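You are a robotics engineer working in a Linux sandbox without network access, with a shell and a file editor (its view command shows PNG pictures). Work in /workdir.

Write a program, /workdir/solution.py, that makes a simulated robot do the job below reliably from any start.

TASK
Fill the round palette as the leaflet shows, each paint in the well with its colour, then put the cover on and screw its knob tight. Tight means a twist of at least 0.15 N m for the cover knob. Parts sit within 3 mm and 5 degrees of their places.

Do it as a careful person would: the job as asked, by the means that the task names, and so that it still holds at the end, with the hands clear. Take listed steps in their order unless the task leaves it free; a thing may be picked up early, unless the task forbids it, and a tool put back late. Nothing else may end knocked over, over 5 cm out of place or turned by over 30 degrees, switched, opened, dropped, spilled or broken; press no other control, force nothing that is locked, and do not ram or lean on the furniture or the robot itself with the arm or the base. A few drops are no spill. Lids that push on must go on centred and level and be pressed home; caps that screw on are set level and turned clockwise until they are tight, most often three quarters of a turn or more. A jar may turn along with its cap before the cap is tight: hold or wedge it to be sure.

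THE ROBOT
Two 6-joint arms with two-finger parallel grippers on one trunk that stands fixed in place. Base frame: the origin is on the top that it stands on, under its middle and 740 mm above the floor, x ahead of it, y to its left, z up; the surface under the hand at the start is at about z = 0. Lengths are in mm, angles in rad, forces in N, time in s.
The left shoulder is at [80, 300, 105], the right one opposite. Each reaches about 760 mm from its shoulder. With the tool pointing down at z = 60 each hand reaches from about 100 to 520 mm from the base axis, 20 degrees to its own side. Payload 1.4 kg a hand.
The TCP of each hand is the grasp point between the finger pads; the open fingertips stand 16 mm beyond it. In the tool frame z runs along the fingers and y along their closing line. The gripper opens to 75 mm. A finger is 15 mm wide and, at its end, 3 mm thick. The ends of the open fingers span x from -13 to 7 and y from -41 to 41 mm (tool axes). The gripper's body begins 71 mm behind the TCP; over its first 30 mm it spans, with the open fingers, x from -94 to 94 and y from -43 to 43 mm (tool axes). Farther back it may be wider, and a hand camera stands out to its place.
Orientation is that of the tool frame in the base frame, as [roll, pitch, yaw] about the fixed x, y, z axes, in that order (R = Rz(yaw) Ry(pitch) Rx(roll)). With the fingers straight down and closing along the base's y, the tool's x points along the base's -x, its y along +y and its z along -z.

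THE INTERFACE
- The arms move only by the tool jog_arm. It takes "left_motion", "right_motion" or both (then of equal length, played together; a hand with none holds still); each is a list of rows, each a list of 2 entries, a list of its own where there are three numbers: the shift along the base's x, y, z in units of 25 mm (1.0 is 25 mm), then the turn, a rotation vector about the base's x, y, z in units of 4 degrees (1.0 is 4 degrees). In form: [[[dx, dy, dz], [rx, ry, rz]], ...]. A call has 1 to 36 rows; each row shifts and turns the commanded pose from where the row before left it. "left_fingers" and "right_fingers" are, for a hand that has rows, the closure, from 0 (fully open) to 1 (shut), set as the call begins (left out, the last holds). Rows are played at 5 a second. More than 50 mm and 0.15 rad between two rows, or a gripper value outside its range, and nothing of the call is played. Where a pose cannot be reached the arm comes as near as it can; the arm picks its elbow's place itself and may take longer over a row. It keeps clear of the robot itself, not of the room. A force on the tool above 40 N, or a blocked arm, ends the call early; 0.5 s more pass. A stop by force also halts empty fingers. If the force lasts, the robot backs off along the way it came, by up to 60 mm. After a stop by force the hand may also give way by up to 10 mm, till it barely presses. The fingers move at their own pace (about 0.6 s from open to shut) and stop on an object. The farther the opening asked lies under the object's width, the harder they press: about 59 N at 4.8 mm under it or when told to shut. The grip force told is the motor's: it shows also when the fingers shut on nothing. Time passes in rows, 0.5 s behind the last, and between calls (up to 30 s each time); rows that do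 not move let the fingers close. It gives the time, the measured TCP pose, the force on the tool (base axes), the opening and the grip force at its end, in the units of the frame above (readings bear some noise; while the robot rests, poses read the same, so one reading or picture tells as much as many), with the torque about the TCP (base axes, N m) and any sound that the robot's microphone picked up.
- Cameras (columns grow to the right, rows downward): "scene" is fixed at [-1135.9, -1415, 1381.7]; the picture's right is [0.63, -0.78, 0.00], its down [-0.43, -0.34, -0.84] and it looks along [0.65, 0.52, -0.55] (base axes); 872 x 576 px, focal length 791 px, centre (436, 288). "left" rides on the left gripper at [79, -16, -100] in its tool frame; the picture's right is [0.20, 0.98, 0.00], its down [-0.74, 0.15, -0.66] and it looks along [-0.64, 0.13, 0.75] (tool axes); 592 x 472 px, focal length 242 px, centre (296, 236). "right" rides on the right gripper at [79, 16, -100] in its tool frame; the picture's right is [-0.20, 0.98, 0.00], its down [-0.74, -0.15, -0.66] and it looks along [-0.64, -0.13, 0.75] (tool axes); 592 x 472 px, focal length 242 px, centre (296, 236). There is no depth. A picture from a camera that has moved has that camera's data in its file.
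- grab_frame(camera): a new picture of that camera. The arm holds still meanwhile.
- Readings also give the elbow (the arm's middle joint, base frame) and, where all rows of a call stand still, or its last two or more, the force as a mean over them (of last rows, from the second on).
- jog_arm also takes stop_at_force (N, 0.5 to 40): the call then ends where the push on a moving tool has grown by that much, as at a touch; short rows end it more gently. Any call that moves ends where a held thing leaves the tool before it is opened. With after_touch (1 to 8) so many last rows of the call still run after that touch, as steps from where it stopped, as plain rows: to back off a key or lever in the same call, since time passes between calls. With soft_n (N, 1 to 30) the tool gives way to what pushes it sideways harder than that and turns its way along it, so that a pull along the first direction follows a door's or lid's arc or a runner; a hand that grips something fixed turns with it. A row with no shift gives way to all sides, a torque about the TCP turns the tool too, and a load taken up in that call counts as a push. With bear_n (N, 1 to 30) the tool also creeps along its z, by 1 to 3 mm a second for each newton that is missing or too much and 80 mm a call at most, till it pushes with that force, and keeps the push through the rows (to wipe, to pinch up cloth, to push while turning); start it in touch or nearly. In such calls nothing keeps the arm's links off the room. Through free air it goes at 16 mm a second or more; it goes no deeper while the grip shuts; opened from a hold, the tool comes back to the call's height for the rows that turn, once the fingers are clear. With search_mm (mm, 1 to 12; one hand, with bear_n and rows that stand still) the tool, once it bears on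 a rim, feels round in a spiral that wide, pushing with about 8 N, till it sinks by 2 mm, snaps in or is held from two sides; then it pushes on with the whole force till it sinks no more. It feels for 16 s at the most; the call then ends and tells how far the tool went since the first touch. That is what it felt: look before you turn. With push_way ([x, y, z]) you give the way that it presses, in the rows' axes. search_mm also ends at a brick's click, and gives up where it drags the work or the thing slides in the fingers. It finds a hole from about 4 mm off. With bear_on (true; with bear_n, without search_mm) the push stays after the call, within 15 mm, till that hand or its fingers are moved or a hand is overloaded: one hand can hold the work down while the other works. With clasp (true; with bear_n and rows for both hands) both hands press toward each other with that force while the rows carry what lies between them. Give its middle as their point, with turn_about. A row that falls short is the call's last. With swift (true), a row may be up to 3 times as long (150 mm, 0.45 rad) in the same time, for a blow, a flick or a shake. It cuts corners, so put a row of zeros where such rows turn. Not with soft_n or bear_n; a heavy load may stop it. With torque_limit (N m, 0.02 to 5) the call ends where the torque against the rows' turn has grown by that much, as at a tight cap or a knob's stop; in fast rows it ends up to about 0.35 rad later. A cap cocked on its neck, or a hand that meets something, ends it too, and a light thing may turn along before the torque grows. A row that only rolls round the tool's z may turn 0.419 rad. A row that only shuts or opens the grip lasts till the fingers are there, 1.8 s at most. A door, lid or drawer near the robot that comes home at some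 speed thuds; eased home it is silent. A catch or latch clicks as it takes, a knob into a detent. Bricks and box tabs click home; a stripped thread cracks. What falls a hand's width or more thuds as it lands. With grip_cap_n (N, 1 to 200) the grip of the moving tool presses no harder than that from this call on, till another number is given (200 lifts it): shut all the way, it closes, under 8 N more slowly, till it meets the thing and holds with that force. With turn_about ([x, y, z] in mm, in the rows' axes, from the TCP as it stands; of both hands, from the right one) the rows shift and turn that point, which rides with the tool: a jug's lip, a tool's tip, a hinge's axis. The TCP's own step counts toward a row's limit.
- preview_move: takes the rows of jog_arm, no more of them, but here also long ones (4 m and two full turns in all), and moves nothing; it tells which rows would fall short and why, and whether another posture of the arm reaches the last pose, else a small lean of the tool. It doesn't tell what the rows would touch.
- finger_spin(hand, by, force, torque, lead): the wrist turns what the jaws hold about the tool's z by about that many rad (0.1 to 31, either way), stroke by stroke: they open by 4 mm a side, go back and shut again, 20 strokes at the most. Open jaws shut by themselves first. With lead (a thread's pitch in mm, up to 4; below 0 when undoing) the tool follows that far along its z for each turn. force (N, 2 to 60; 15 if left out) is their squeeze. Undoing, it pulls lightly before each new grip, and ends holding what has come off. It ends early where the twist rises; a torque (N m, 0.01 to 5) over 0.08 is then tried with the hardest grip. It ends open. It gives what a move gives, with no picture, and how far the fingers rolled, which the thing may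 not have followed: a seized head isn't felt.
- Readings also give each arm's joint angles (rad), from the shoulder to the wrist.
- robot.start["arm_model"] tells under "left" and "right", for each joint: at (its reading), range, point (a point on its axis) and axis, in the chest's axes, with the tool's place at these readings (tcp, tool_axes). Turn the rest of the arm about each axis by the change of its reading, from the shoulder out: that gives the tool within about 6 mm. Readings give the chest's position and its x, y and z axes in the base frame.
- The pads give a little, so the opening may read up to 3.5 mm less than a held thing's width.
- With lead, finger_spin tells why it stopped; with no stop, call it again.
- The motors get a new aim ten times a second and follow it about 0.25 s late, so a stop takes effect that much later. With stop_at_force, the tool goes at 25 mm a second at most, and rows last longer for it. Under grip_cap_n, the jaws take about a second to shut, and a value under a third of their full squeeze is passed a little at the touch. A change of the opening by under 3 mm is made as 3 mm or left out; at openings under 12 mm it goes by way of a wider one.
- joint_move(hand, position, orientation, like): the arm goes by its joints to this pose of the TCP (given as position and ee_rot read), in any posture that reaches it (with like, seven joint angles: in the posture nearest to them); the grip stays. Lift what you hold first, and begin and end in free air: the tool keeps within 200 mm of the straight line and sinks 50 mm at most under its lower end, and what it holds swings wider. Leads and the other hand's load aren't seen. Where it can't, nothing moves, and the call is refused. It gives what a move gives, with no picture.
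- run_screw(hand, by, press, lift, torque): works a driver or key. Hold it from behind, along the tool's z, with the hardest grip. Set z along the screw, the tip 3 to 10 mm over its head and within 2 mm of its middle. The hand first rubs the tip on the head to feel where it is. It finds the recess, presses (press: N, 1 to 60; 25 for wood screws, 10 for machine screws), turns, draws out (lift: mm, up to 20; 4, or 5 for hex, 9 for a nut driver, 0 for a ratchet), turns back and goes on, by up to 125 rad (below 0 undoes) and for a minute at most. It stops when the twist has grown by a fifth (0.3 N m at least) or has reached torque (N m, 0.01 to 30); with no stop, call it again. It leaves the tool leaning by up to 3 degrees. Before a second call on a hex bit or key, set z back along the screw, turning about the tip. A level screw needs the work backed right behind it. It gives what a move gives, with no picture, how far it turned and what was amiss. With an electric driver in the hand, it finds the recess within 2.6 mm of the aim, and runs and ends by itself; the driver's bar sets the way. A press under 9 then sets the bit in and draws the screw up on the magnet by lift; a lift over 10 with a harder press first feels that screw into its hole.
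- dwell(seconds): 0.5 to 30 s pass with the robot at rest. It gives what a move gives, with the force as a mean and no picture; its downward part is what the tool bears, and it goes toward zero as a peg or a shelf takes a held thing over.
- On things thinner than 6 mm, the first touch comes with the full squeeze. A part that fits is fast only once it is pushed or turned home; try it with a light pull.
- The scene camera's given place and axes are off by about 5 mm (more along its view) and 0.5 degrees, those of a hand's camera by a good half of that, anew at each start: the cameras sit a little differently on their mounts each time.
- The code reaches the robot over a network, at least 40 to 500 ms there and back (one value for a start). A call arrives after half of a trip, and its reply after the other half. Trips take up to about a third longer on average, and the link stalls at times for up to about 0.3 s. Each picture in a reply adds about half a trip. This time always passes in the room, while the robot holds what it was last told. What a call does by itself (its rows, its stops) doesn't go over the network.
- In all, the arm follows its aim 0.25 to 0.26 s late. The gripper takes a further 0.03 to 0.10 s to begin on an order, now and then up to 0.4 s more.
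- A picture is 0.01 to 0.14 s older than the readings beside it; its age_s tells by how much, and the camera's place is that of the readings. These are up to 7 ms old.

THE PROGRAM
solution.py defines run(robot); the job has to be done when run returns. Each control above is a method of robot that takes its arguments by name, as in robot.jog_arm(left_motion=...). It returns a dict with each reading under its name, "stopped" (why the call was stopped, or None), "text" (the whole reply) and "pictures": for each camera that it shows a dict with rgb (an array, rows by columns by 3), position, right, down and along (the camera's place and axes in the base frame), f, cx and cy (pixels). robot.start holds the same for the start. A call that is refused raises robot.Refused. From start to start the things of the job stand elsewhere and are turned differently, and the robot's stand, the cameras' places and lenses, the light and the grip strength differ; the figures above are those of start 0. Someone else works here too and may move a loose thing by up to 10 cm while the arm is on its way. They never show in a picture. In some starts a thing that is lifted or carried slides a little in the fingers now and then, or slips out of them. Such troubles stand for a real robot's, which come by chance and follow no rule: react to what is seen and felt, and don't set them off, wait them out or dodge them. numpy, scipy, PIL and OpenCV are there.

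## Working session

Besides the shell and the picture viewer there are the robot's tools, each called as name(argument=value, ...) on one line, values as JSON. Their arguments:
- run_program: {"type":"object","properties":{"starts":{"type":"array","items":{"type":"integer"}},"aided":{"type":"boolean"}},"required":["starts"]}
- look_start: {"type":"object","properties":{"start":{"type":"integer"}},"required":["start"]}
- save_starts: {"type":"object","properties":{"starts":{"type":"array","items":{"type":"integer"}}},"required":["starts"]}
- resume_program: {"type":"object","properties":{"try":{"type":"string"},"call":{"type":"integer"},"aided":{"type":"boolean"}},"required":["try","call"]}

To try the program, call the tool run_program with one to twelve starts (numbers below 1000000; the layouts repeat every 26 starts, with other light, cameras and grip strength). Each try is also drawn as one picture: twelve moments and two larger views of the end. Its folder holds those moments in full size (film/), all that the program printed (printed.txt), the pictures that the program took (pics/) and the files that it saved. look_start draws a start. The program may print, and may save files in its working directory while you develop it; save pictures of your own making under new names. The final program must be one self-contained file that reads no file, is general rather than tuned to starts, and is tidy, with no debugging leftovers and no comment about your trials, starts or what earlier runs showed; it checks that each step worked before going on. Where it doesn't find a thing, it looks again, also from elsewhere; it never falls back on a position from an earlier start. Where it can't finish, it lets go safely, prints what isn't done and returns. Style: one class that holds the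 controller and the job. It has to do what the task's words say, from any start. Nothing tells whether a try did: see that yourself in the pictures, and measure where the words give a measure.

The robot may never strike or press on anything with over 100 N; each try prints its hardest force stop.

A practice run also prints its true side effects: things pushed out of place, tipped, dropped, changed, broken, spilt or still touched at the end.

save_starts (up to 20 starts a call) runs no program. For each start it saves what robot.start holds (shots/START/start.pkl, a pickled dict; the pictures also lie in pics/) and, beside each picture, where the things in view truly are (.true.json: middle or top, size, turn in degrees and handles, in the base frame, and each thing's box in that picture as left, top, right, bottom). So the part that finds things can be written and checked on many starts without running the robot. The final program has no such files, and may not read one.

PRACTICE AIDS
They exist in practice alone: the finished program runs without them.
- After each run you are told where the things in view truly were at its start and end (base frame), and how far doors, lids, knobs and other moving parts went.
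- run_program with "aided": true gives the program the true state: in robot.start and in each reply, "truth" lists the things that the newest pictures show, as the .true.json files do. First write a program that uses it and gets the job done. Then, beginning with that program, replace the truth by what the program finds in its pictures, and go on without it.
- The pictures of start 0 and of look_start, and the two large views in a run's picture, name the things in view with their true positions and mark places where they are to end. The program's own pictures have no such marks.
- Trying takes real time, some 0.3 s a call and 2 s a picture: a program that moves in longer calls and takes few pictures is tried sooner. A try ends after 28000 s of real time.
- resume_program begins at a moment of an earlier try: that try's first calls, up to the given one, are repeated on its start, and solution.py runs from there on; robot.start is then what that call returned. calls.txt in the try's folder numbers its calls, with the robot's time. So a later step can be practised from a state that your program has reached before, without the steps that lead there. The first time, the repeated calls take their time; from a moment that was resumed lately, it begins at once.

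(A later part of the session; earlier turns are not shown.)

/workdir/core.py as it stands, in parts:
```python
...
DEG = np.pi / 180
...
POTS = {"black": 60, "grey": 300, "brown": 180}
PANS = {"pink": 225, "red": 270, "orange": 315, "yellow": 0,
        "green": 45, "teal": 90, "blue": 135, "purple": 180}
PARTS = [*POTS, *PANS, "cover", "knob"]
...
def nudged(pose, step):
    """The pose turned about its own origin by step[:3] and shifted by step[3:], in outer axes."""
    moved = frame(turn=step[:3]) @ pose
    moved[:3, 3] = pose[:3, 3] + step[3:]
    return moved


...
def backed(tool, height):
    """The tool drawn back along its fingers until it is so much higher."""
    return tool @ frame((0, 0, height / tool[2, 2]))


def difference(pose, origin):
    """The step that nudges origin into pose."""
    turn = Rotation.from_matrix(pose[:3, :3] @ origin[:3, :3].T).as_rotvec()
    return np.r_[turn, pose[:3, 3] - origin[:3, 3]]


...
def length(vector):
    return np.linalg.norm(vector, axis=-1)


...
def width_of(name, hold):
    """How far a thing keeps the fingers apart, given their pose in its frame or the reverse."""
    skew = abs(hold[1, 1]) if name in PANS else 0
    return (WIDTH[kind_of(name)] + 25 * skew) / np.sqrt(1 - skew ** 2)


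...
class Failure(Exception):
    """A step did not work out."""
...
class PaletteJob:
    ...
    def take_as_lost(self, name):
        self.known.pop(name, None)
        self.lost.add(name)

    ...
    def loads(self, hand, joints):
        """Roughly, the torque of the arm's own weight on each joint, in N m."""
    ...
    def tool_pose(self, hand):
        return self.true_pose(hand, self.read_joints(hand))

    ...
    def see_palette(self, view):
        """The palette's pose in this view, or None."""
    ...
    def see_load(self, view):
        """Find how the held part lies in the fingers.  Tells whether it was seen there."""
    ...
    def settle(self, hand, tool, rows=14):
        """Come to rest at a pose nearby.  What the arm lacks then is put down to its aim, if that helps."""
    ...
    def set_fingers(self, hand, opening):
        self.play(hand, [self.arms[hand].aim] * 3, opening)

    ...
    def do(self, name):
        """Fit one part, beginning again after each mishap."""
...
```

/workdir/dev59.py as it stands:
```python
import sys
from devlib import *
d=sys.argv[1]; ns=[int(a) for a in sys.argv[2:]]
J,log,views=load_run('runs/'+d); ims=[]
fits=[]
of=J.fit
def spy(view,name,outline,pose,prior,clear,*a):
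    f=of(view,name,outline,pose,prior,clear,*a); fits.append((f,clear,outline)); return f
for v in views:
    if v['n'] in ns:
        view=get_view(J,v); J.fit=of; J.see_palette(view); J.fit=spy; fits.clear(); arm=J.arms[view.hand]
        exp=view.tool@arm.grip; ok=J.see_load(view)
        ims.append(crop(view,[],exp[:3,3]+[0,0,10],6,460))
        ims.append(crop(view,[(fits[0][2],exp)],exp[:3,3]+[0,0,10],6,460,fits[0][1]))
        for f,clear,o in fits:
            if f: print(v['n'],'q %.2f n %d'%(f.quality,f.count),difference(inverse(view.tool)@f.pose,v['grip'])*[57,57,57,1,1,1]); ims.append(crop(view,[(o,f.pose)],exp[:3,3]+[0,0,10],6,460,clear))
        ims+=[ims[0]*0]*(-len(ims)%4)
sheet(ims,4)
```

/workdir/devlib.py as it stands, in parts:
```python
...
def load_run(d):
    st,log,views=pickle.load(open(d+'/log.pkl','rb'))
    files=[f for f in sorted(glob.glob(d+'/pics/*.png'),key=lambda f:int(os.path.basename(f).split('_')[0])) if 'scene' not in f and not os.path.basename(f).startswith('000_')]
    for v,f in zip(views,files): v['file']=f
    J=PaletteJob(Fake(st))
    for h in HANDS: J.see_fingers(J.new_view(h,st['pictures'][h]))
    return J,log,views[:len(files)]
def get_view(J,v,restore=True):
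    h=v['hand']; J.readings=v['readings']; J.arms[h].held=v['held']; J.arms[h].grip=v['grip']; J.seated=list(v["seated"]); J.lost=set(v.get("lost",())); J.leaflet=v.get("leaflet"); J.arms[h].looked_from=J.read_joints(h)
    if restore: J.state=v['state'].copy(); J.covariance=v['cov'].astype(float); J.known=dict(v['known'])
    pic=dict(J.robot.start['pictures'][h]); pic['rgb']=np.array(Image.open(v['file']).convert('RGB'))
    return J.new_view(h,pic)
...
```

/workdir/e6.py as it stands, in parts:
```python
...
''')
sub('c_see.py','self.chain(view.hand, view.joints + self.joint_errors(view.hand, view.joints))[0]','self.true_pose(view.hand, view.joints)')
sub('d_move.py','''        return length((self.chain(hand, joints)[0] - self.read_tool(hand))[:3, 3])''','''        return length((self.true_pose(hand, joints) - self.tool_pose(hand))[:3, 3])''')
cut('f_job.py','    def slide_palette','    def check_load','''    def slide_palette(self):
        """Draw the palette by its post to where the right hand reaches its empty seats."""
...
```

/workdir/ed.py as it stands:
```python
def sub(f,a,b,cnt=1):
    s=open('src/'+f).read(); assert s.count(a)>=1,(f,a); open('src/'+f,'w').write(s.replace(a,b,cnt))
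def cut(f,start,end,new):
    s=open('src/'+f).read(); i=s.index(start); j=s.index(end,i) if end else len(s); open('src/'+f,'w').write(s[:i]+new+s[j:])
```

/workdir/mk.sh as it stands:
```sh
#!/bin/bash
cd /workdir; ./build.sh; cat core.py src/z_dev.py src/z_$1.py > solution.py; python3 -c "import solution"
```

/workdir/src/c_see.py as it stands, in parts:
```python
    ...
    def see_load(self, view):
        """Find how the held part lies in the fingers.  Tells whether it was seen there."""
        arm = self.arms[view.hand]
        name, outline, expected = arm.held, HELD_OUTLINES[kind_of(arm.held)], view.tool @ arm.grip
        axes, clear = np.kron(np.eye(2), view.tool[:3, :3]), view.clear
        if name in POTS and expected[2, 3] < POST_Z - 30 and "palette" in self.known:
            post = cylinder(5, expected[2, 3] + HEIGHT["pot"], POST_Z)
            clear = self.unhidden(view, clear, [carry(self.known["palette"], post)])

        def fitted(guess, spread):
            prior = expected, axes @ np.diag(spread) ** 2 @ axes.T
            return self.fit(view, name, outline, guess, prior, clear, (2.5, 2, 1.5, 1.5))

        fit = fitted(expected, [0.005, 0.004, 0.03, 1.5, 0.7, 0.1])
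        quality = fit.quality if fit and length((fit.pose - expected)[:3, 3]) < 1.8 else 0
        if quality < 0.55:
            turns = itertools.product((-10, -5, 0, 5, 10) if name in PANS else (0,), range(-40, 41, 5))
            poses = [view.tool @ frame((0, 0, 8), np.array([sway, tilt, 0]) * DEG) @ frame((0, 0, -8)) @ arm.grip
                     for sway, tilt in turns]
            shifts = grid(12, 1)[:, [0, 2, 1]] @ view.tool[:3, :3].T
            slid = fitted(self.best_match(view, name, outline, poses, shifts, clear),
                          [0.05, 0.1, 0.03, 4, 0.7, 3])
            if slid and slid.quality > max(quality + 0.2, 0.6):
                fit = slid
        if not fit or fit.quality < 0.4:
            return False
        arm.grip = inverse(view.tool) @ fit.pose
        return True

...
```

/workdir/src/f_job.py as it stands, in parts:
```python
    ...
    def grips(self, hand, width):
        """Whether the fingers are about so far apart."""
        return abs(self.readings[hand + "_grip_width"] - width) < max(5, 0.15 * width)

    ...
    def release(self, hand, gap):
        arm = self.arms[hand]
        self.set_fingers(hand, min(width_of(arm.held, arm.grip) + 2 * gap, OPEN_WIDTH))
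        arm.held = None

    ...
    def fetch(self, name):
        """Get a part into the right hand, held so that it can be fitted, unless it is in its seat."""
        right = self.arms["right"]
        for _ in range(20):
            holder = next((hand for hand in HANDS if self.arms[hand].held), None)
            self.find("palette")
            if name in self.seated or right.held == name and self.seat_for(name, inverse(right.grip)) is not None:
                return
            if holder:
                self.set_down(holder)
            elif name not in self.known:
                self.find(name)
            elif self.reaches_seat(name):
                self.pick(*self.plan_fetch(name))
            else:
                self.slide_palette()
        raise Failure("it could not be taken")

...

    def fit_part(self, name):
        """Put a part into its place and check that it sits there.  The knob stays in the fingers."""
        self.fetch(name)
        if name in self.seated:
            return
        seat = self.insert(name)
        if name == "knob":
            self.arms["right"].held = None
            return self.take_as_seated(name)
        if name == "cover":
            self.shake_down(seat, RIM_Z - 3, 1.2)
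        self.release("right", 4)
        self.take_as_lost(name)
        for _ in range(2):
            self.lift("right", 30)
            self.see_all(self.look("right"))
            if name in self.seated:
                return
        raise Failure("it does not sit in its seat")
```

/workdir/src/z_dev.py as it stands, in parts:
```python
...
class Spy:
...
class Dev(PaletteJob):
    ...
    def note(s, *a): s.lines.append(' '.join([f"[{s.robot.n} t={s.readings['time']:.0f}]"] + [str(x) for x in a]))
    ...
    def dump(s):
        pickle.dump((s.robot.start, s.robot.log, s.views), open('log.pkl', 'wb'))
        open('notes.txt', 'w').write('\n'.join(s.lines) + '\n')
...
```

View /workdir/tmp/a.png

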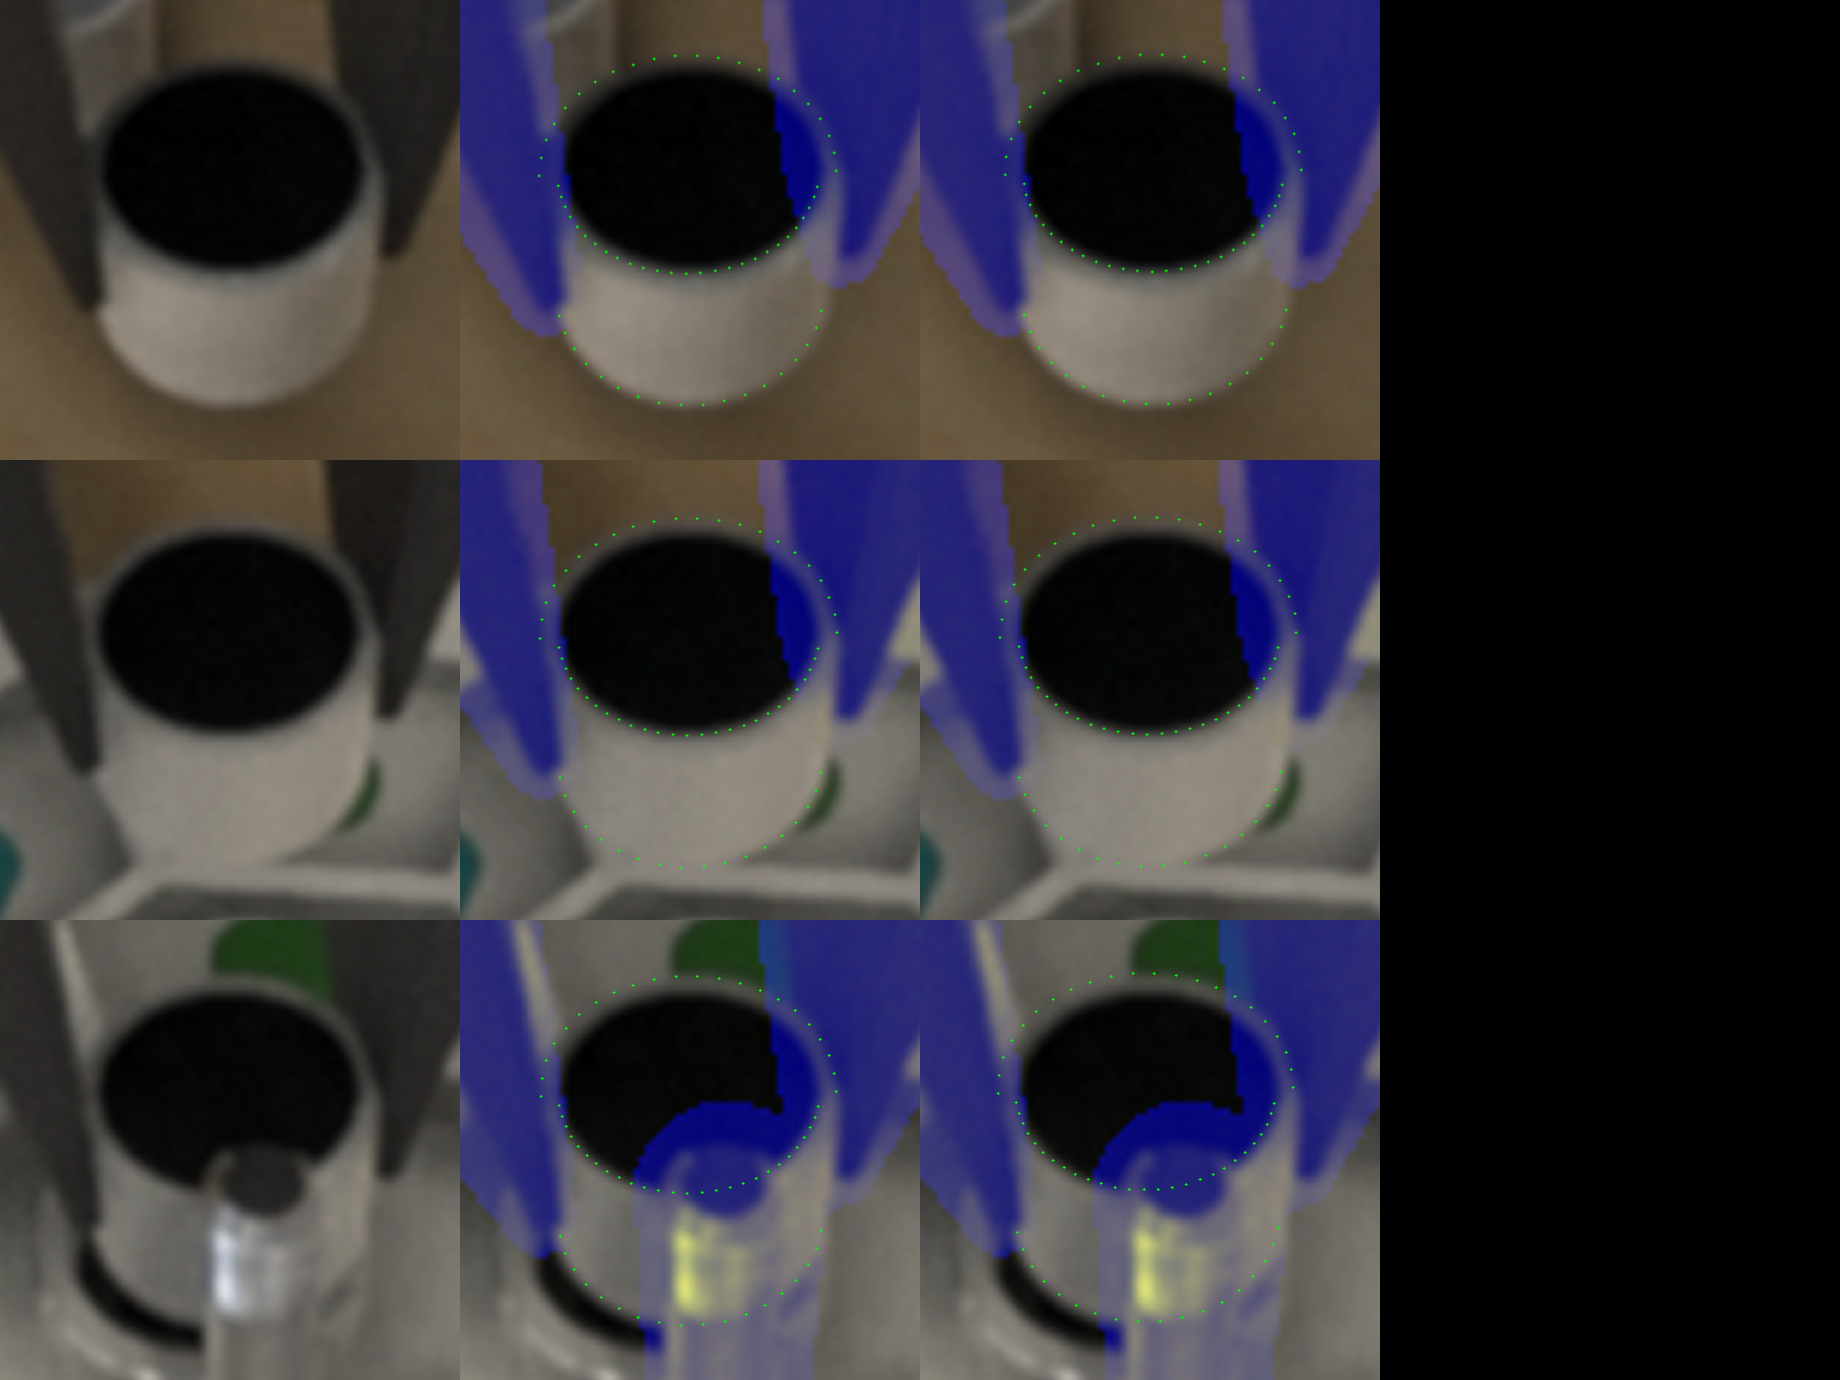

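```bash
cd /workdir && cat > dev60.py <<'E'
import sys
from devlib import *
from multiprocessing import Pool
def one(d):
    try: J,log,views=load_run(d)
    except Exception as e: return []
    out=[]; fits=[]; of=J.fit
    def spy(view,name,outline,pose,prior,clear,*a):
        f=of(view,name,outline,pose,prior,clear,*a); fits.append(f); return f
    for v in views:
        if v['held'] and v['hand']=='right' and (v['held'] in POTS or ALL):
            view=get_view(J,v); J.fit=of; J.see_palette(view); J.fit=spy; fits.clear(); arm=J.arms['right']
            z=(view.tool@arm.grip)[2,3]; ok=J.see_load(view); J.fit=of
            dd=difference(arm.grip,v['grip'])
            out.append((d,v['n'],v['held'],z,ok,[(f.quality,f.count) if f else (0,0) for f in fits],dd))
    return out
ALL=len(sys.argv)>1
if __name__=='__main__':
    R=sum(Pool(2).map(one,sorted(glob.glob('runs/036_*')+glob.glob('runs/023_*'))),[])
    pickle.dump(R,open('tmp/loads.pkl','wb'))
    for nm in POTS:
        for lo,hi in ((0,32),(32,60),(60,200)):
            S=[r for r in R if r[2]==nm and lo<=r[3]<hi]
            if S: print(nm,lo,hi,len(S),'q',np.percentile([r[5][0][0] for r in S],[0,5,25,50]),'n',np.percentile([r[5][0][1] for r in S],[0,5,25,50]),'shift',np.percentile([length(r[6][3:]) for r in S],[50,90,100]))
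    for r in R:
        if len(r[5])>1: print(r[0],r[1],r[2],'%.0f'%r[3],r[4],np.round(r[5],2).tolist(),r[6]*[57,57,57,1,1,1])
E
time python3 dev60.py all
```

```text
black 0 32 54 q [0.54 0.62 0.74 0.8 ] n [23.  25.  26.  29.5] shift [0.29 0.54 3.81]
black 32 60 2 q [0.81 0.82 0.83 0.85] n [43. 43. 43. 43.] shift [0.07 0.1  0.11]
black 60 200 25 q [0.59 0.63 0.72 0.76] n [44. 45. 45. 46.] shift [0.08 0.15 0.35]
grey 0 32 52 q [0.7  0.79 0.85 0.92] n [23. 25. 26. 30.] shift [0.27 0.44 0.65]
grey 32 60 2 q [0.97 0.97 0.98 0.99] n [38. 38. 38. 38.] shift [0.06 0.09 0.09]
grey 60 200 23 q [0.62 0.66 0.78 0.83] n [43.  44.1 45.  47. ] shift [0.09 0.12 0.57]
brown 0 32 55 q [0.69 0.74 0.82 0.86] n [25. 26. 44. 46.] shift [0.17 0.47 0.69]
brown 32 60 1 q [1. 1. 1. 1.] n [30. 30. 30. 30.] shift [0.06 0.06 0.06]
brown 60 200 23 q [0.81 0.83 0.89 0.93] n [44. 44. 45. 46.] shift [0.05 0.1  0.19]
runs/023_start34 305 green 24 True [[0.23, 53.0], [0.98, 42.0]] [-0.31 -0.13 -0.23 -0.78 -0.12 -2.49]
runs/023_start44 32 black 19 True [[0.54, 24.0], [0.76, 25.0]] [-1.79  4.76  0.04  3.51  0.43 -1.43]
runs/023_start46 212 green 22 True [[0.41, 39.0], [0.33, 36.0]] [-0.   -0.01  0.21 -1.05 -0.07 -0.01]
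runs/023_start47 346 cover 107 True [[0.2, 85.0], [0.79, 85.0]] [-0.06  0.36  0.    0.99 -0.1   3.58]
runs/023_start47 350 cover 89 True [[0.34, 86.0], [0.9, 82.0]] [  0.35 -12.     0.02  -6.4   -0.08  -0.44]
runs/023_start47 352 cover 104 True [[0.2, 85.0], [0.89, 83.0]] [  0.16 -28.94   0.02 -15.     0.1   -3.56]
runs/023_start47 355 cover 107 True [[0.25, 85.0], [0.92, 85.0]] [  0.38 -31.57   0.06 -16.24   0.08  -4.32]
runs/023_start47 357 cover 106 True [[0.24, 84.0], [0.93, 86.0]] [  0.42 -32.01   0.07 -16.44   0.02  -4.47]
runs/023_start47 360 cover 109 True [[0.18, 84.0], [0.88, 86.0]] [  0.58 -34.93   0.11 -17.72  -0.01  -5.39]
runs/023_start47 362 cover 108 True [[0.19, 84.0], [0.88, 86.0]] [  0.6  -35.12   0.11 -17.85  -0.03  -5.43]
runs/023_start47 368 cover 30 True [[0.19, 85.0], [0.86, 79.0]] [  0.   -23.47   0.   -12.42   0.26  -2.48]
runs/023_start50 268 blue 36 True [[0.13, 46.0], [0.92, 49.0]] [-0.63 -1.73  0.01 -0.09  0.42  5.76]
runs/023_start51 311 cover 78 True [[0.35, 84.0], [0.71, 86.0]] [-0.04 -0.62 -0.   -0.16  0.05  3.99]
runs/036_start57 365 blue 23 True [[0.95, 58.0], [0.97, 58.0]] [-1.19  3.85  1.57  1.92 -1.54 -0.59]
runs/036_start58 207 green 27 True [[0.4, 55.0], [1.0, 57.0]] [ 0.51  0.67  0.27  0.86 -0.73  4.27]
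real	0m54.666s
user	1m40.166s
sys	0m1.952s
```

```bash
cd /workdir && grep -h '!!' runs/036_start{52,53,54,55,56,57,58,59,61,62,63}/notes.txt | grep -v 'takes twist\|gauge knob' | cut -c1-190; echo; grep '!! seated' runs/023_*/notes.txt runs/024_*/notes.txt | cut -c1-190 | head -20; grep -h 'shaken to 8.8' runs/036_*/notes.txt runs/023_*/notes.txt | awk '{print $7}' | sort -n | awk '{a[NR]=$1} END{print NR,a[1],a[int(NR*.1)],a[int(NR*.5)],a[int(NR*.9)]; for(i=NR-14;i<=NR;i++) printf "%s ",a[i]; print ""}'; python3 dev59.py 023_start46 212
```

```text
[59 t=130] !! gauge grey rot [ 0.05 -0.01  0.  ] pos [ 0.47  0.06 -0.65] ([349.0, -227.0, 31.0], -113.0, 1)
[107 t=214] !! gauge pink rot [-0.   -0.11  0.11] pos [-0.21 -0.02  0.11] ([262.0, -192.0, 31.0], -140.0, 1)
[133 t=269] !! gauge red rot [-0.03 -0.08  0.04] pos [ 0.76  0.08 -1.11] ([312.0, -220.0, 30.0], -95.0, 1)
[217 t=385] !! gauge green rot [-0.07 -0.07 -0.27] pos [ 0.35  0.17 -0.52] ([411.0, -145.0, 30.0], 43.0, 1)
[305 t=546] !! gauge purple rot [-0.05 -0.02 -0.42] pos [ 0.5   0.23 -0.58] ([282.0, -187.0, 31.0], 178.0, 1)
[102 t=182] !! gauge pink rot [ 0.04 -0.11  0.05] pos [-0.18 -0.03  0.07] ([274.0, -213.0, 31.0], -131.0, 1)
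[126 t=229] !! gauge red rot [-0.04 -0.03  0.02] pos [ 0.32  0.08 -0.49] ([328.0, -233.0, 30.0], -86.0, 1)
[331 t=622] !! gauge purple rot [-0.1  -0.08 -0.02] pos [ 0.65  0.19 -0.91] ([249.0, -162.0, 30.0], -176.0, 1)
[97 t=182] !! gauge pink rot [ 0.01 -0.17  0.17] pos [ 0.32  0.08 -0.63] ([348.0, -248.0, 31.0], -131.0, 1)
[119 t=226] !! gauge red rot [-0.04  0.01  0.05] pos [ 1.23  0.29 -1.59] ([403.0, -268.0, 30.0], -86.0, 2)
[254 t=441] !! gauge green rot [ 0.01  0.31 -0.1 ] pos [-0.01 -0.01  0.27] ([312.0, -59.0, 31.0], 48.0, 1)
[365 t=571] !! load blue True rot [-0.97  3.76  1.59] pos [ 1.85 -1.61 -0.51] q 0.98 w 39.4 SLID ([85.0, -23.0, 33.0], -41.0, 0)
[207 t=375] !! load green True rot [0.42 0.62 0.24] pos [ 0.8  -0.7   4.33] q 1.00 w 37.6 SLID ([411.0, -36.0, 33.0], 49.0, 1)
[47 t=80] !! gauge grey rot [ 0.06 -0.03 -0.  ] pos [ 0.4   0.11 -0.64] ([417.0, -235.0, 31.0], -122.0, 1)
[302 t=543] !! gauge purple rot [ 0.02 -0.11 -0.  ] pos [ 1.17  0.28 -1.78] ([328.0, -206.0, 30.0], 179.0, 1)
[95 t=162] !! gauge pink rot [ 0.04 -0.06 -0.01] pos [-0.15 -0.05  0.11] ([294.0, -299.0, 31.0], -148.0, 1)
[147 t=254] !! play right stopped in row 3 (right hand): the held thing left the tool; the commanded pose is now the measured one [254.9, -101.0, 50.9] 0.0
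[147 t=254] !! recover orange ([256.0, -98.0, 10.0], -14.0, 0)
[152 t=260] !! seated orange False q -1.00 ([256.0, -98.0, 10.0], -14.0, 0)
[152 t=260] !! recovered [259.89 -99.22   0.  ] yaw -14.4 lean 0.0 ([256.0, -98.0, 10.0], -14.0, 0)
[155 t=269] !! seated orange False q -1.00 ([256.0, -98.0, 10.0], -14.0, 0)

runs/024_start47/notes.txt:[355 t=708] !! seated cover False q -1.00 [ 0.   -0.01  0.   -0.98 -1.29 -1.19] ([369.0, -450.0, 18.0], -70.0, 0)
271 10.0 10.9 11.7 13.3
19.2 19.2 19.3 19.4 19.5 19.5 19.7 19.7 19.7 19.9 19.9 20.1 20.3 20.4 21.1 
212 q 0.42 n 40 [ 0.04 -0.02  0.33 -1.02 -0.18 -0.01]
212 q 0.41 n 37 [ 0.86 -0.63  0.42 -1.49  0.05 -0.19]
```

View /workdir/tmp/a.png

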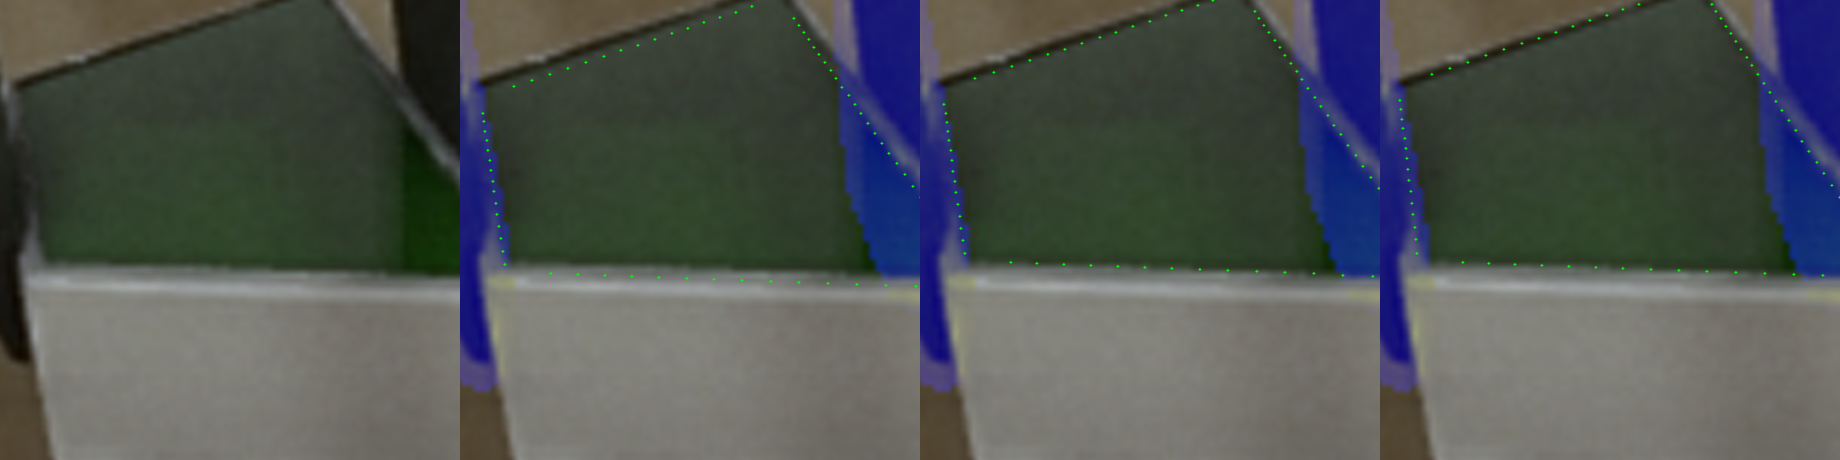

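```bash
cd /workdir && grep -A1 'shaken to 8.8' runs/036_*/notes.txt runs/023_*/notes.txt runs/024_*/notes.txt | grep -v '^--' | paste - - | awk '{ if ($7>13.8 && $7<19) print }' | cut -c1-230; grep -h -A1 'shaken to 41' runs/036_*/notes.txt runs/023_*/notes.txt | grep shaken | awk '{printf "%s ",$7}'; echo;  grep -h 'shaken to 62.5' runs/036_*/notes.txt runs/023_*/notes.txt | awk '{printf "%s ",$7}'
```

```text
runs/036_start53/notes.txt:[132 t=269] shaken to 8.8 z 18.9 [2.5, 1.0, 5.7]	runs/036_start53/notes.txt-[133 t=269] load red True rot [-0.03 -0.08  0.04] pos [-0.03 -0.07 -0.02] q 1.00 w 37.8  ([312.0, -220.0, 30.0], -95.0, 1)
runs/036_start56/notes.txt:[118 t=226] shaken to 8.8 z 18.7 [2.8, 1.0, 4.5]	runs/036_start56/notes.txt-[119 t=226] load red True rot [-0.04  0.01  0.05] pos [ 0.04  0.03 -0.02] q 1.00 w 37.7  ([403.0, -268.0, 30.0], -86.0, 2)
runs/036_start59/notes.txt:[301 t=543] shaken to 8.8 z 18.2 [-1.7, -0.3, 4.8]	runs/036_start59/notes.txt-[302 t=543] load purple True rot [ 0.02 -0.11 -0.  ] pos [-0.11  0.03 -0.02] q 0.98 w 37.7  ([328.0, -206.0, 30.0], 179.0, 1)
runs/036_start60/notes.txt:[39 t=72] shaken to 8.8 z 15.7 [-0.2, 0.4, 3.9]	runs/036_start60/notes.txt-[42 t=74] !! seated black False q 0.39 ([262.0, -23.0, 27.0], -58.0, 34)
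runs/023_start34/notes.txt:[85 t=180] shaken to 8.8 z 18.7 [-0.2, -1.9, 4.7]	runs/023_start34/notes.txt-[86 t=180] load brown True rot [-0.04  0.   -0.01] pos [0.06 0.04 0.  ] q 0.73 w 25.4  ([222.0, -46.0, 31.0], -16.0, 1)
runs/023_start42/notes.txt:[329 t=617] shaken to 8.8 z 18.6 [-0.3, 0.2, 7.9]	runs/023_start42/notes.txt-[330 t=617] load purple True rot [-0.03 -0.09 -0.29] pos [-0.09  0.12 -0.02] q 0.96 w 37.8  ([278.0, -216.0, 31.0], -173.0, 0)
runs/023_start44/notes.txt:[31 t=50] shaken to 8.8 z 18.1 [0.5, 1.5, 4.0]	runs/023_start44/notes.txt-[32 t=50] load black True rot [ 0.02 -0.02 -0.01] pos [-0.04 -0.01 -0.  ] q 0.54 w 25.5  ([346.0, -127.0, 31.0], -23.0, 0)
runs/023_start48/notes.txt:[325 t=728] shaken to 8.8 z 18.2 [-3.1, -2.2, 7.0]	runs/023_start48/notes.txt-[326 t=728] load purple True rot [-0.    0.   -0.05] pos [-0.07  0.08 -0.02] q 0.96 w 37.8  ([256.0, -186.0, 30.0], 180.0, 1)
runs/023_start49/notes.txt:[216 t=399] shaken to 8.8 z 18.5 [0.2, 0.2, 2.4]	runs/023_start49/notes.txt-[217 t=399] load green True rot [-0.03 -0.08  0.01] pos [-0.04  0.02 -0.02] q 0.96 w 37.8  ([437.0, -143.0, 31.0], 48.0, 1)
runs/024_start47/notes.txt:[218 t=434] shaken to 8.8 z 18.8 [1.5, 0.5, 4.5]	runs/024_start47/notes.txt-[219 t=434] load green True rot [-0.06 -0.03 -0.02] pos [-0.01 -0.01 -0.02] q 1.00 w 37.8  ([424.0, -164.0, 31.0], 38.0, 1)
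41.4 20.5 41.9 20.6 40.4 20.1 42.4 20.3 39.8 21.2 42.7 20.7 41.0 20.2 40.4 20.5 41.5 21.3 40.4 20.2 41.0 20.6 40.2 20.5 40.6 20.3 43.2 21.2 41.7 20.6 41.1 21.0 41.9 20.6 41.7 20.7 41.9 21.4 41.6 21.4 41.7 20.2 
65.2 64.7 65.0 64.9 64.6 64.7 68.9 65.0 64.8 64.5 69.4 64.3 64.8 65.4 65.1 68.7 64.7 64.5 64.5 64.4 64.5 64.8 64.7 64.8 
```

```bash
cd /workdir && python3 - <<'E'
import pickle,numpy as np
R=pickle.load(open('/workdir/tmp/loads.pkl','rb'))
for k in ('knob','cover','pink','green','blue'):
    S=[r for r in R if r[2]==k]; print(k,np.percentile([r[5][0][1] for r in S],[0,5,50]),np.percentile([r[5][0][0] for r in S],[0,5,50]))
E
cat > e7.py <<'E'
from ed import *
sub('c_see.py','if slid and slid.quality > max(quality + 0.2, 0.6):','if slid and slid.count > 32 and slid.quality > max(quality + 0.2, 0.6):')
sub('f_job.py','''    def fit_part(self, name):''','''    def take_back(self, name, tool):
        """Close the right hand again where it let go of a part."""
        arm = self.arms["right"]
        self.set_fingers("right", width_of(name, arm.grip) + (8 if name in PANS else 16))
        self.settle("right", backed(tool, 20), 6)
        self.settle("right", tool, 8)
        self.set_fingers("right", 0)
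        if self.grips("right", width_of(name, arm.grip)):
            arm.held, self.known[name] = name, tool @ arm.grip
            self.lost.discard(name)

    def fit_part(self, name):''')
sub('f_job.py','''        self.release("right", 4)
        self.take_as_lost(name)
''','''        tool = self.tool_pose("right")
        self.release("right", 4)
        self.take_as_lost(name)
''')
sub('f_job.py','''        raise Failure("it does not sit in its seat")''','''        if name not in self.known:
            self.take_back(name, tool)
        raise Failure("it does not sit in its seat")''')
E
PYTHONPATH=. python3 e7.py
cat > src/z_tilt.py <<'E'
class Tilter(Dev):
    def approach(s, name):
        seat = super().approach(name)
        if name in s.victims:
            arm = s.arms['right']; arm.grip = nudged(arm.grip, s.victims.pop(name) * np.r_[[DEG] * 3, 1, 1, 1]); s.note('!! false grip')
        return seat
def run(robot):
    J = Tilter.__new__(Tilter); J.__dict__.update(pickle.load(open('/workdir/runs/036_start60/cp_black.pkl', 'rb'))); J.robot = Spy(robot); J.robot.start = None; J.CP = False
    J.victims = {'black': np.array([-1, 3.3, 0, -1.1, 0, 4.2]), 'grey': np.array([0, 3, 0, -3, 0, 5.5]), 'brown': np.array([0, -3, 0, 3, 0, 5.5]), 'pink': np.array([0, 0, 0, 3, 0, 5.5]), 'red': np.array([0, 0, 0, -4, 0, 5.0])}
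    try:
        for name in PARTS[:5]: J.do(name)
        print('done')
    except Failure as e: print('FAILED', e)
    finally:
        J.dump()
E
./mk.sh tilt; sed -n 20,26p runs/036_start60/calls.txt | cut -c1-100
```

```text
knob [50. 51. 51.] [0.56603774 0.73312772 0.92307692]
cover [81. 82. 84.] [0.17857143 0.2        0.80952381]
pink [41.   42.95 46.  ] [0.84615385 0.86666667 0.98039216]
green [36. 38. 45.] [0.22641509 0.68902439 0.97727273]
blue [38. 38. 45.] [0.13043478 0.65184783 0.86319073]
20 36.6 s grab_frame
21 42.5 s jog_arm
22 42.6 s grab_frame
23 45.0 s jog_arm
24 46.5 s jog_arm
25 46.7 s preview_move
26 49.5 s jog_arm
```

resume_program(try="036_start60", call=22, aided=true)

```text
start 60: the program ran to its end; ended at 226 s after 117 calls; force stops 0; side effects: none; picture: runs/037_start60/film.png
truly, at the start (base frame, mm): round palette middle [246.0, -48.0, 35.0], turned -95.0 degrees; blue paint pan middle [68.0, 110.0, 10.0], turned -23.0 degrees; red paint pan middle [260.0, 127.0, 10.0], turned -3.0 degrees; green paint pan middle [323.0, 135.0, 10.0], turned 12.0 degrees; yellow paint pan middle [129.0, 218.0, 10.0], turned 15.0 degrees; purple paint pan middle [252.0, 217.0, 10.0], turned 6.0 degrees; orange paint pan middle [398.0, 219.0, 10.0], turned 11.0 degrees; teal paint pan middle [171.0, 339.0, 10.0], turned 7.0 degrees; pink paint pan middle [242.0, 312.0, 10.0], turned -11.0 degrees; grey paint pot middle [76.0, -100.0, 10.0], turned -112.0 degrees; black paint pot middle [55.0, -153.0, 10.0], turned -61.0 degrees; brown paint pot middle [-33.0, -248.0, 10.0], turned -84.0 degrees; palette cover middle [256.0, -314.0, 18.0], turned -89.0 degrees; cover knob middle [332.0, 304.0, 9.0], turned -92.0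 degrees; palette leaflet middle [488.0, -50.0, 133.0], turned -90.0 degrees
truly, at the end (base frame, mm): round palette middle [246.0, -48.0, 35.0], turned -95.0 degrees; blue paint pan middle [68.0, 110.0, 10.0], turned -23.0 degrees; red paint pan middle [260.0, 127.0, 10.0], turned -3.0 degrees; green paint pan middle [323.0, 135.0, 10.0], turned 12.0 degrees; yellow paint pan middle [129.0, 218.0, 10.0], turned 15.0 degrees; purple paint pan middle [252.0, 217.0, 10.0], turned 6.0 degrees; orange paint pan middle [398.0, 219.0, 10.0], turned 11.0 degrees; teal paint pan middle [171.0, 339.0, 10.0], turned 7.0 degrees; pink paint pan middle [242.0, 312.0, 10.0], turned -11.0 degrees; grey paint pot middle [258.0, -74.0, 22.0], turned 133.0 degrees; black paint pot middle [262.0, -24.0, 22.0], turned -66.0 degrees; brown paint pot middle [-33.0, -248.0, 10.0], turned -84.0 degrees; palette cover middle [256.0, -314.0, 18.0], turned -89.0 degrees; cover knob middle [332.0, 304.0, 9.0], turned -92.0 degrees; palette leaflet middle [488.0, -50.0, 133.0], turned -90.0 degrees
Trouble with the black pot: it does not sit in its seat.
Trouble with the brown pot: the right arm can't reach where it has to.
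Trouble with the brown pot: the right arm can't reach where it has to.
Trouble with the brown pot: the right arm can't reach where it has to.
Trouble with the brown pot: the right arm can't reach where it has to.
Trouble with the brown pot: the right arm can't reach where it has to.
Trouble with the brown pot: the right arm can't reach where it has to.
Trouble with the brown pot: the right arm can't reach where it has to.
Trouble with the brown pot: the right arm can't reach where it has to.
FAILED the right arm can't reach where it has to
```

```bash
cd /workdir && cut -c1-200 runs/037_start60/notes.txt | head -90
```

```text
[3 t=46] plan black right [ 0.   0.  25.5] yaw 60.0 lean 0.0 at [  46.35 -153.09    0.  ] yaw -4.9 lean 0.0 1.0s lw 21 room 20
[6 t=52] settle rot [-0.15 -0.2  -0.17] pos [0.42 0.44 0.53]
[8 t=56] settle rot [-0.05  0.03 -0.26] pos [ 0.03 -0.39 -0.17]
[12 t=59] load black True rot [-0.04  0.18 -0.02] pos [-0.06 -0.61 -0.01] q 0.77 w 25.5  ([56.0, -155.0, 36.0], -61.0, 0)
[14 t=63] load black True rot [ 0.03 -0.01 -0.  ] pos [-0.13 -0.12 -0.  ] q 0.60 w 25.5  ([261.0, -23.0, 94.0], -62.0, 1)
[15 t=66] settle rot [-0.22  0.45  0.15] pos [-1.2  -1.47 -2.39]
[16 t=66] load black True rot [-0.06  0.01  0.  ] pos [ 0.05  0.08 -0.01] q 0.65 w 25.5  ([261.0, -28.0, 36.0], -63.0, 1)
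[16 t=66] !! false grip
[17 t=71] shaken to 8.8 z 15.7 [-0.1, -0.3, 3.3]
[20 t=74] !! seated black False q 0.31 ([262.0, -23.0, 27.0], -60.0, 30)
[20 t=74] !! stray black None q 0.64 ([262.0, -23.0, 27.0], -60.0, 30)
[22 t=78] !! seated black False q 0.30 ([262.0, -23.0, 27.0], -60.0, 30)
[22 t=78] !! stray black None q 0.64 ([262.0, -23.0, 27.0], -60.0, 30)
[24 t=84] settle rot [ 0.11 -0.03  0.09] pos [0.67 1.03 0.33]
[25 t=87] settle rot [-0.22 -0.03 -0.01] pos [-0.99 -0.02 -0.32]
[26 t=89] !! recover black ([262.0, -23.0, 27.0], -61.0, 30)
[29 t=92] !! load black False rot [0. 0. 0.] pos [0. 0. 0.] q 0.50 w 25.5  ([262.0, -23.0, 85.0], -60.0, 31)
[31 t=98] !! load black True rot [ 3.86 28.86 -0.72] pos [-3.29 -1.29  3.49] q 0.80 w 25.5 SLID ([352.0, -449.0, 50.0], -143.0, 30)
[32 t=102] settle rot [0.07 0.3  0.03] pos [-0.28  0.67 -0.81]
[34 t=104] !! recovered [ 340. -460.    0.] yaw -90.0 lean 0.0 ([347.0, -442.0, 10.0], -149.0, 0)
[34 t=104] plan black right [ 0.   0.  25.5] yaw 60.0 lean 0.0 at [ 340. -460.    0.] yaw -90.0 lean 0.0 0.0s lw 60 room 20
[37 t=109] settle rot [ 0.19 -0.18  0.04] pos [-0.03  1.1   0.17]
[39 t=113] settle rot [-0.26 -0.03  0.02] pos [ 0.08 -0.02  1.25]
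[41 t=117] settle rot [ 0.1   0.11 -0.08] pos [-1.2  -0.71  0.81]
[43 t=121] settle rot [ 0.   -0.08  0.19] pos [ 0.49  0.29 -0.15]
[47 t=123] load black True rot [ 0.09  0.02 -0.  ] pos [-0.15 -0.71  0.  ] q 0.79 w 25.5  ([347.0, -443.0, 33.0], -149.0, 1)
[49 t=128] load black True rot [0.03 0.06 0.01] pos [-0.01 -0.02 -0.  ] q 0.62 w 25.5  ([263.0, -29.0, 91.0], -66.0, 1)
[50 t=132] settle rot [ 0.02 -0.04 -0.05] pos [-0.05 -0.64 -2.28]
[51 t=132] load black True rot [-0.02 -0.03 -0.  ] pos [-0.13  0.09  0.  ] q 0.76 w 25.5  ([260.0, -28.0, 37.0], -65.0, 1)
[52 t=137] shaken to 8.8 z 11.2 [0.5, 0.2, -0.7]
[55 t=140] seated black True q 1.00 ([262.0, -24.0, 22.0], -66.0, 0)
[55 t=140] plan grey right [ 0.   0.  25.5] yaw 45.0 lean 0.0 at [ 75.34 -99.17   0.  ] yaw 1.4 lean 0.0 0.0s lw 26 room 20
[58 t=146] settle rot [-0.07 -0.19 -0.11] pos [0.1  0.44 1.32]
[60 t=150] settle rot [ 0.   -0.15 -0.02] pos [ 0.16 -0.93  0.95]
[62 t=154] settle rot [-0.17  0.17  0.08] pos [-0.07  0.28  0.58]
[66 t=157] load grey True rot [-0.06 -0.08 -0.01] pos [-0.11 -0.49  0.01] q 0.81 w 25.5  ([75.0, -101.0, 35.0], -112.0, 0)
[68 t=161] load grey True rot [0.07 0.06 0.01] pos [-0.01 -0.19  0.01] q 0.75 w 25.5  ([255.0, -71.0, 99.0], 136.0, 1)
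[69 t=165] settle rot [-0.36 -0.07  0.19] pos [ 0.18  0.66 -0.45]
[70 t=165] load grey True rot [-0.01  0.04 -0.  ] pos [ 0.25 -0.17  0.01] q 0.90 w 25.5  ([259.0, -73.0, 38.0], 135.0, 0)
[70 t=165] !! false grip
[71 t=169] shaken to 8.8 z 9.1 [-1.9, -1.1, -1.4]
[74 t=172] seated grey True q 0.93 ([258.0, -74.0, 22.0], 133.0, 0)
[75 t=174] !! recover brown ([-33.0, -248.0, 10.0], -84.0, 0)
[80 t=180] !! recovered [ -42.93 -249.48    0.  ] yaw -6.3 lean 0.0 ([-33.0, -248.0, 10.0], -84.0, 0)
[81 t=182] !! recover brown ([-33.0, -248.0, 10.0], -84.0, 0)
[86 t=187] !! recovered [ -42.93 -249.48    0.  ] yaw -6.3 lean 0.0 ([-33.0, -248.0, 10.0], -84.0, 0)
[87 t=189] !! recover brown ([-33.0, -248.0, 10.0], -84.0, 0)
[92 t=195] !! recovered [ -42.93 -249.48    0.  ] yaw -6.3 lean 0.0 ([-33.0, -248.0, 10.0], -84.0, 0)
[93 t=197] !! recover brown ([-33.0, -248.0, 10.0], -84.0, 0)
[98 t=202] !! recovered [ -42.93 -249.48    0.  ] yaw -6.3 lean 0.0 ([-33.0, -248.0, 10.0], -84.0, 0)
[99 t=204] !! recover brown ([-33.0, -248.0, 10.0], -84.0, 0)
[104 t=210] !! recovered [ -42.93 -249.48    0.  ] yaw -6.3 lean 0.0 ([-33.0, -248.0, 10.0], -84.0, 0)
[105 t=212] !! recover brown ([-33.0, -248.0, 10.0], -84.0, 0)
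[110 t=217] !! recovered [ -42.93 -249.48    0.  ] yaw -6.3 lean 0.0 ([-33.0, -248.0, 10.0], -84.0, 0)
[111 t=219] !! recover brown ([-33.0, -248.0, 10.0], -84.0, 0)
[116 t=224] !! recovered [ -42.93 -249.48    0.  ] yaw -6.3 lean 0.0 ([-33.0, -248.0, 10.0], -84.0, 0)
```

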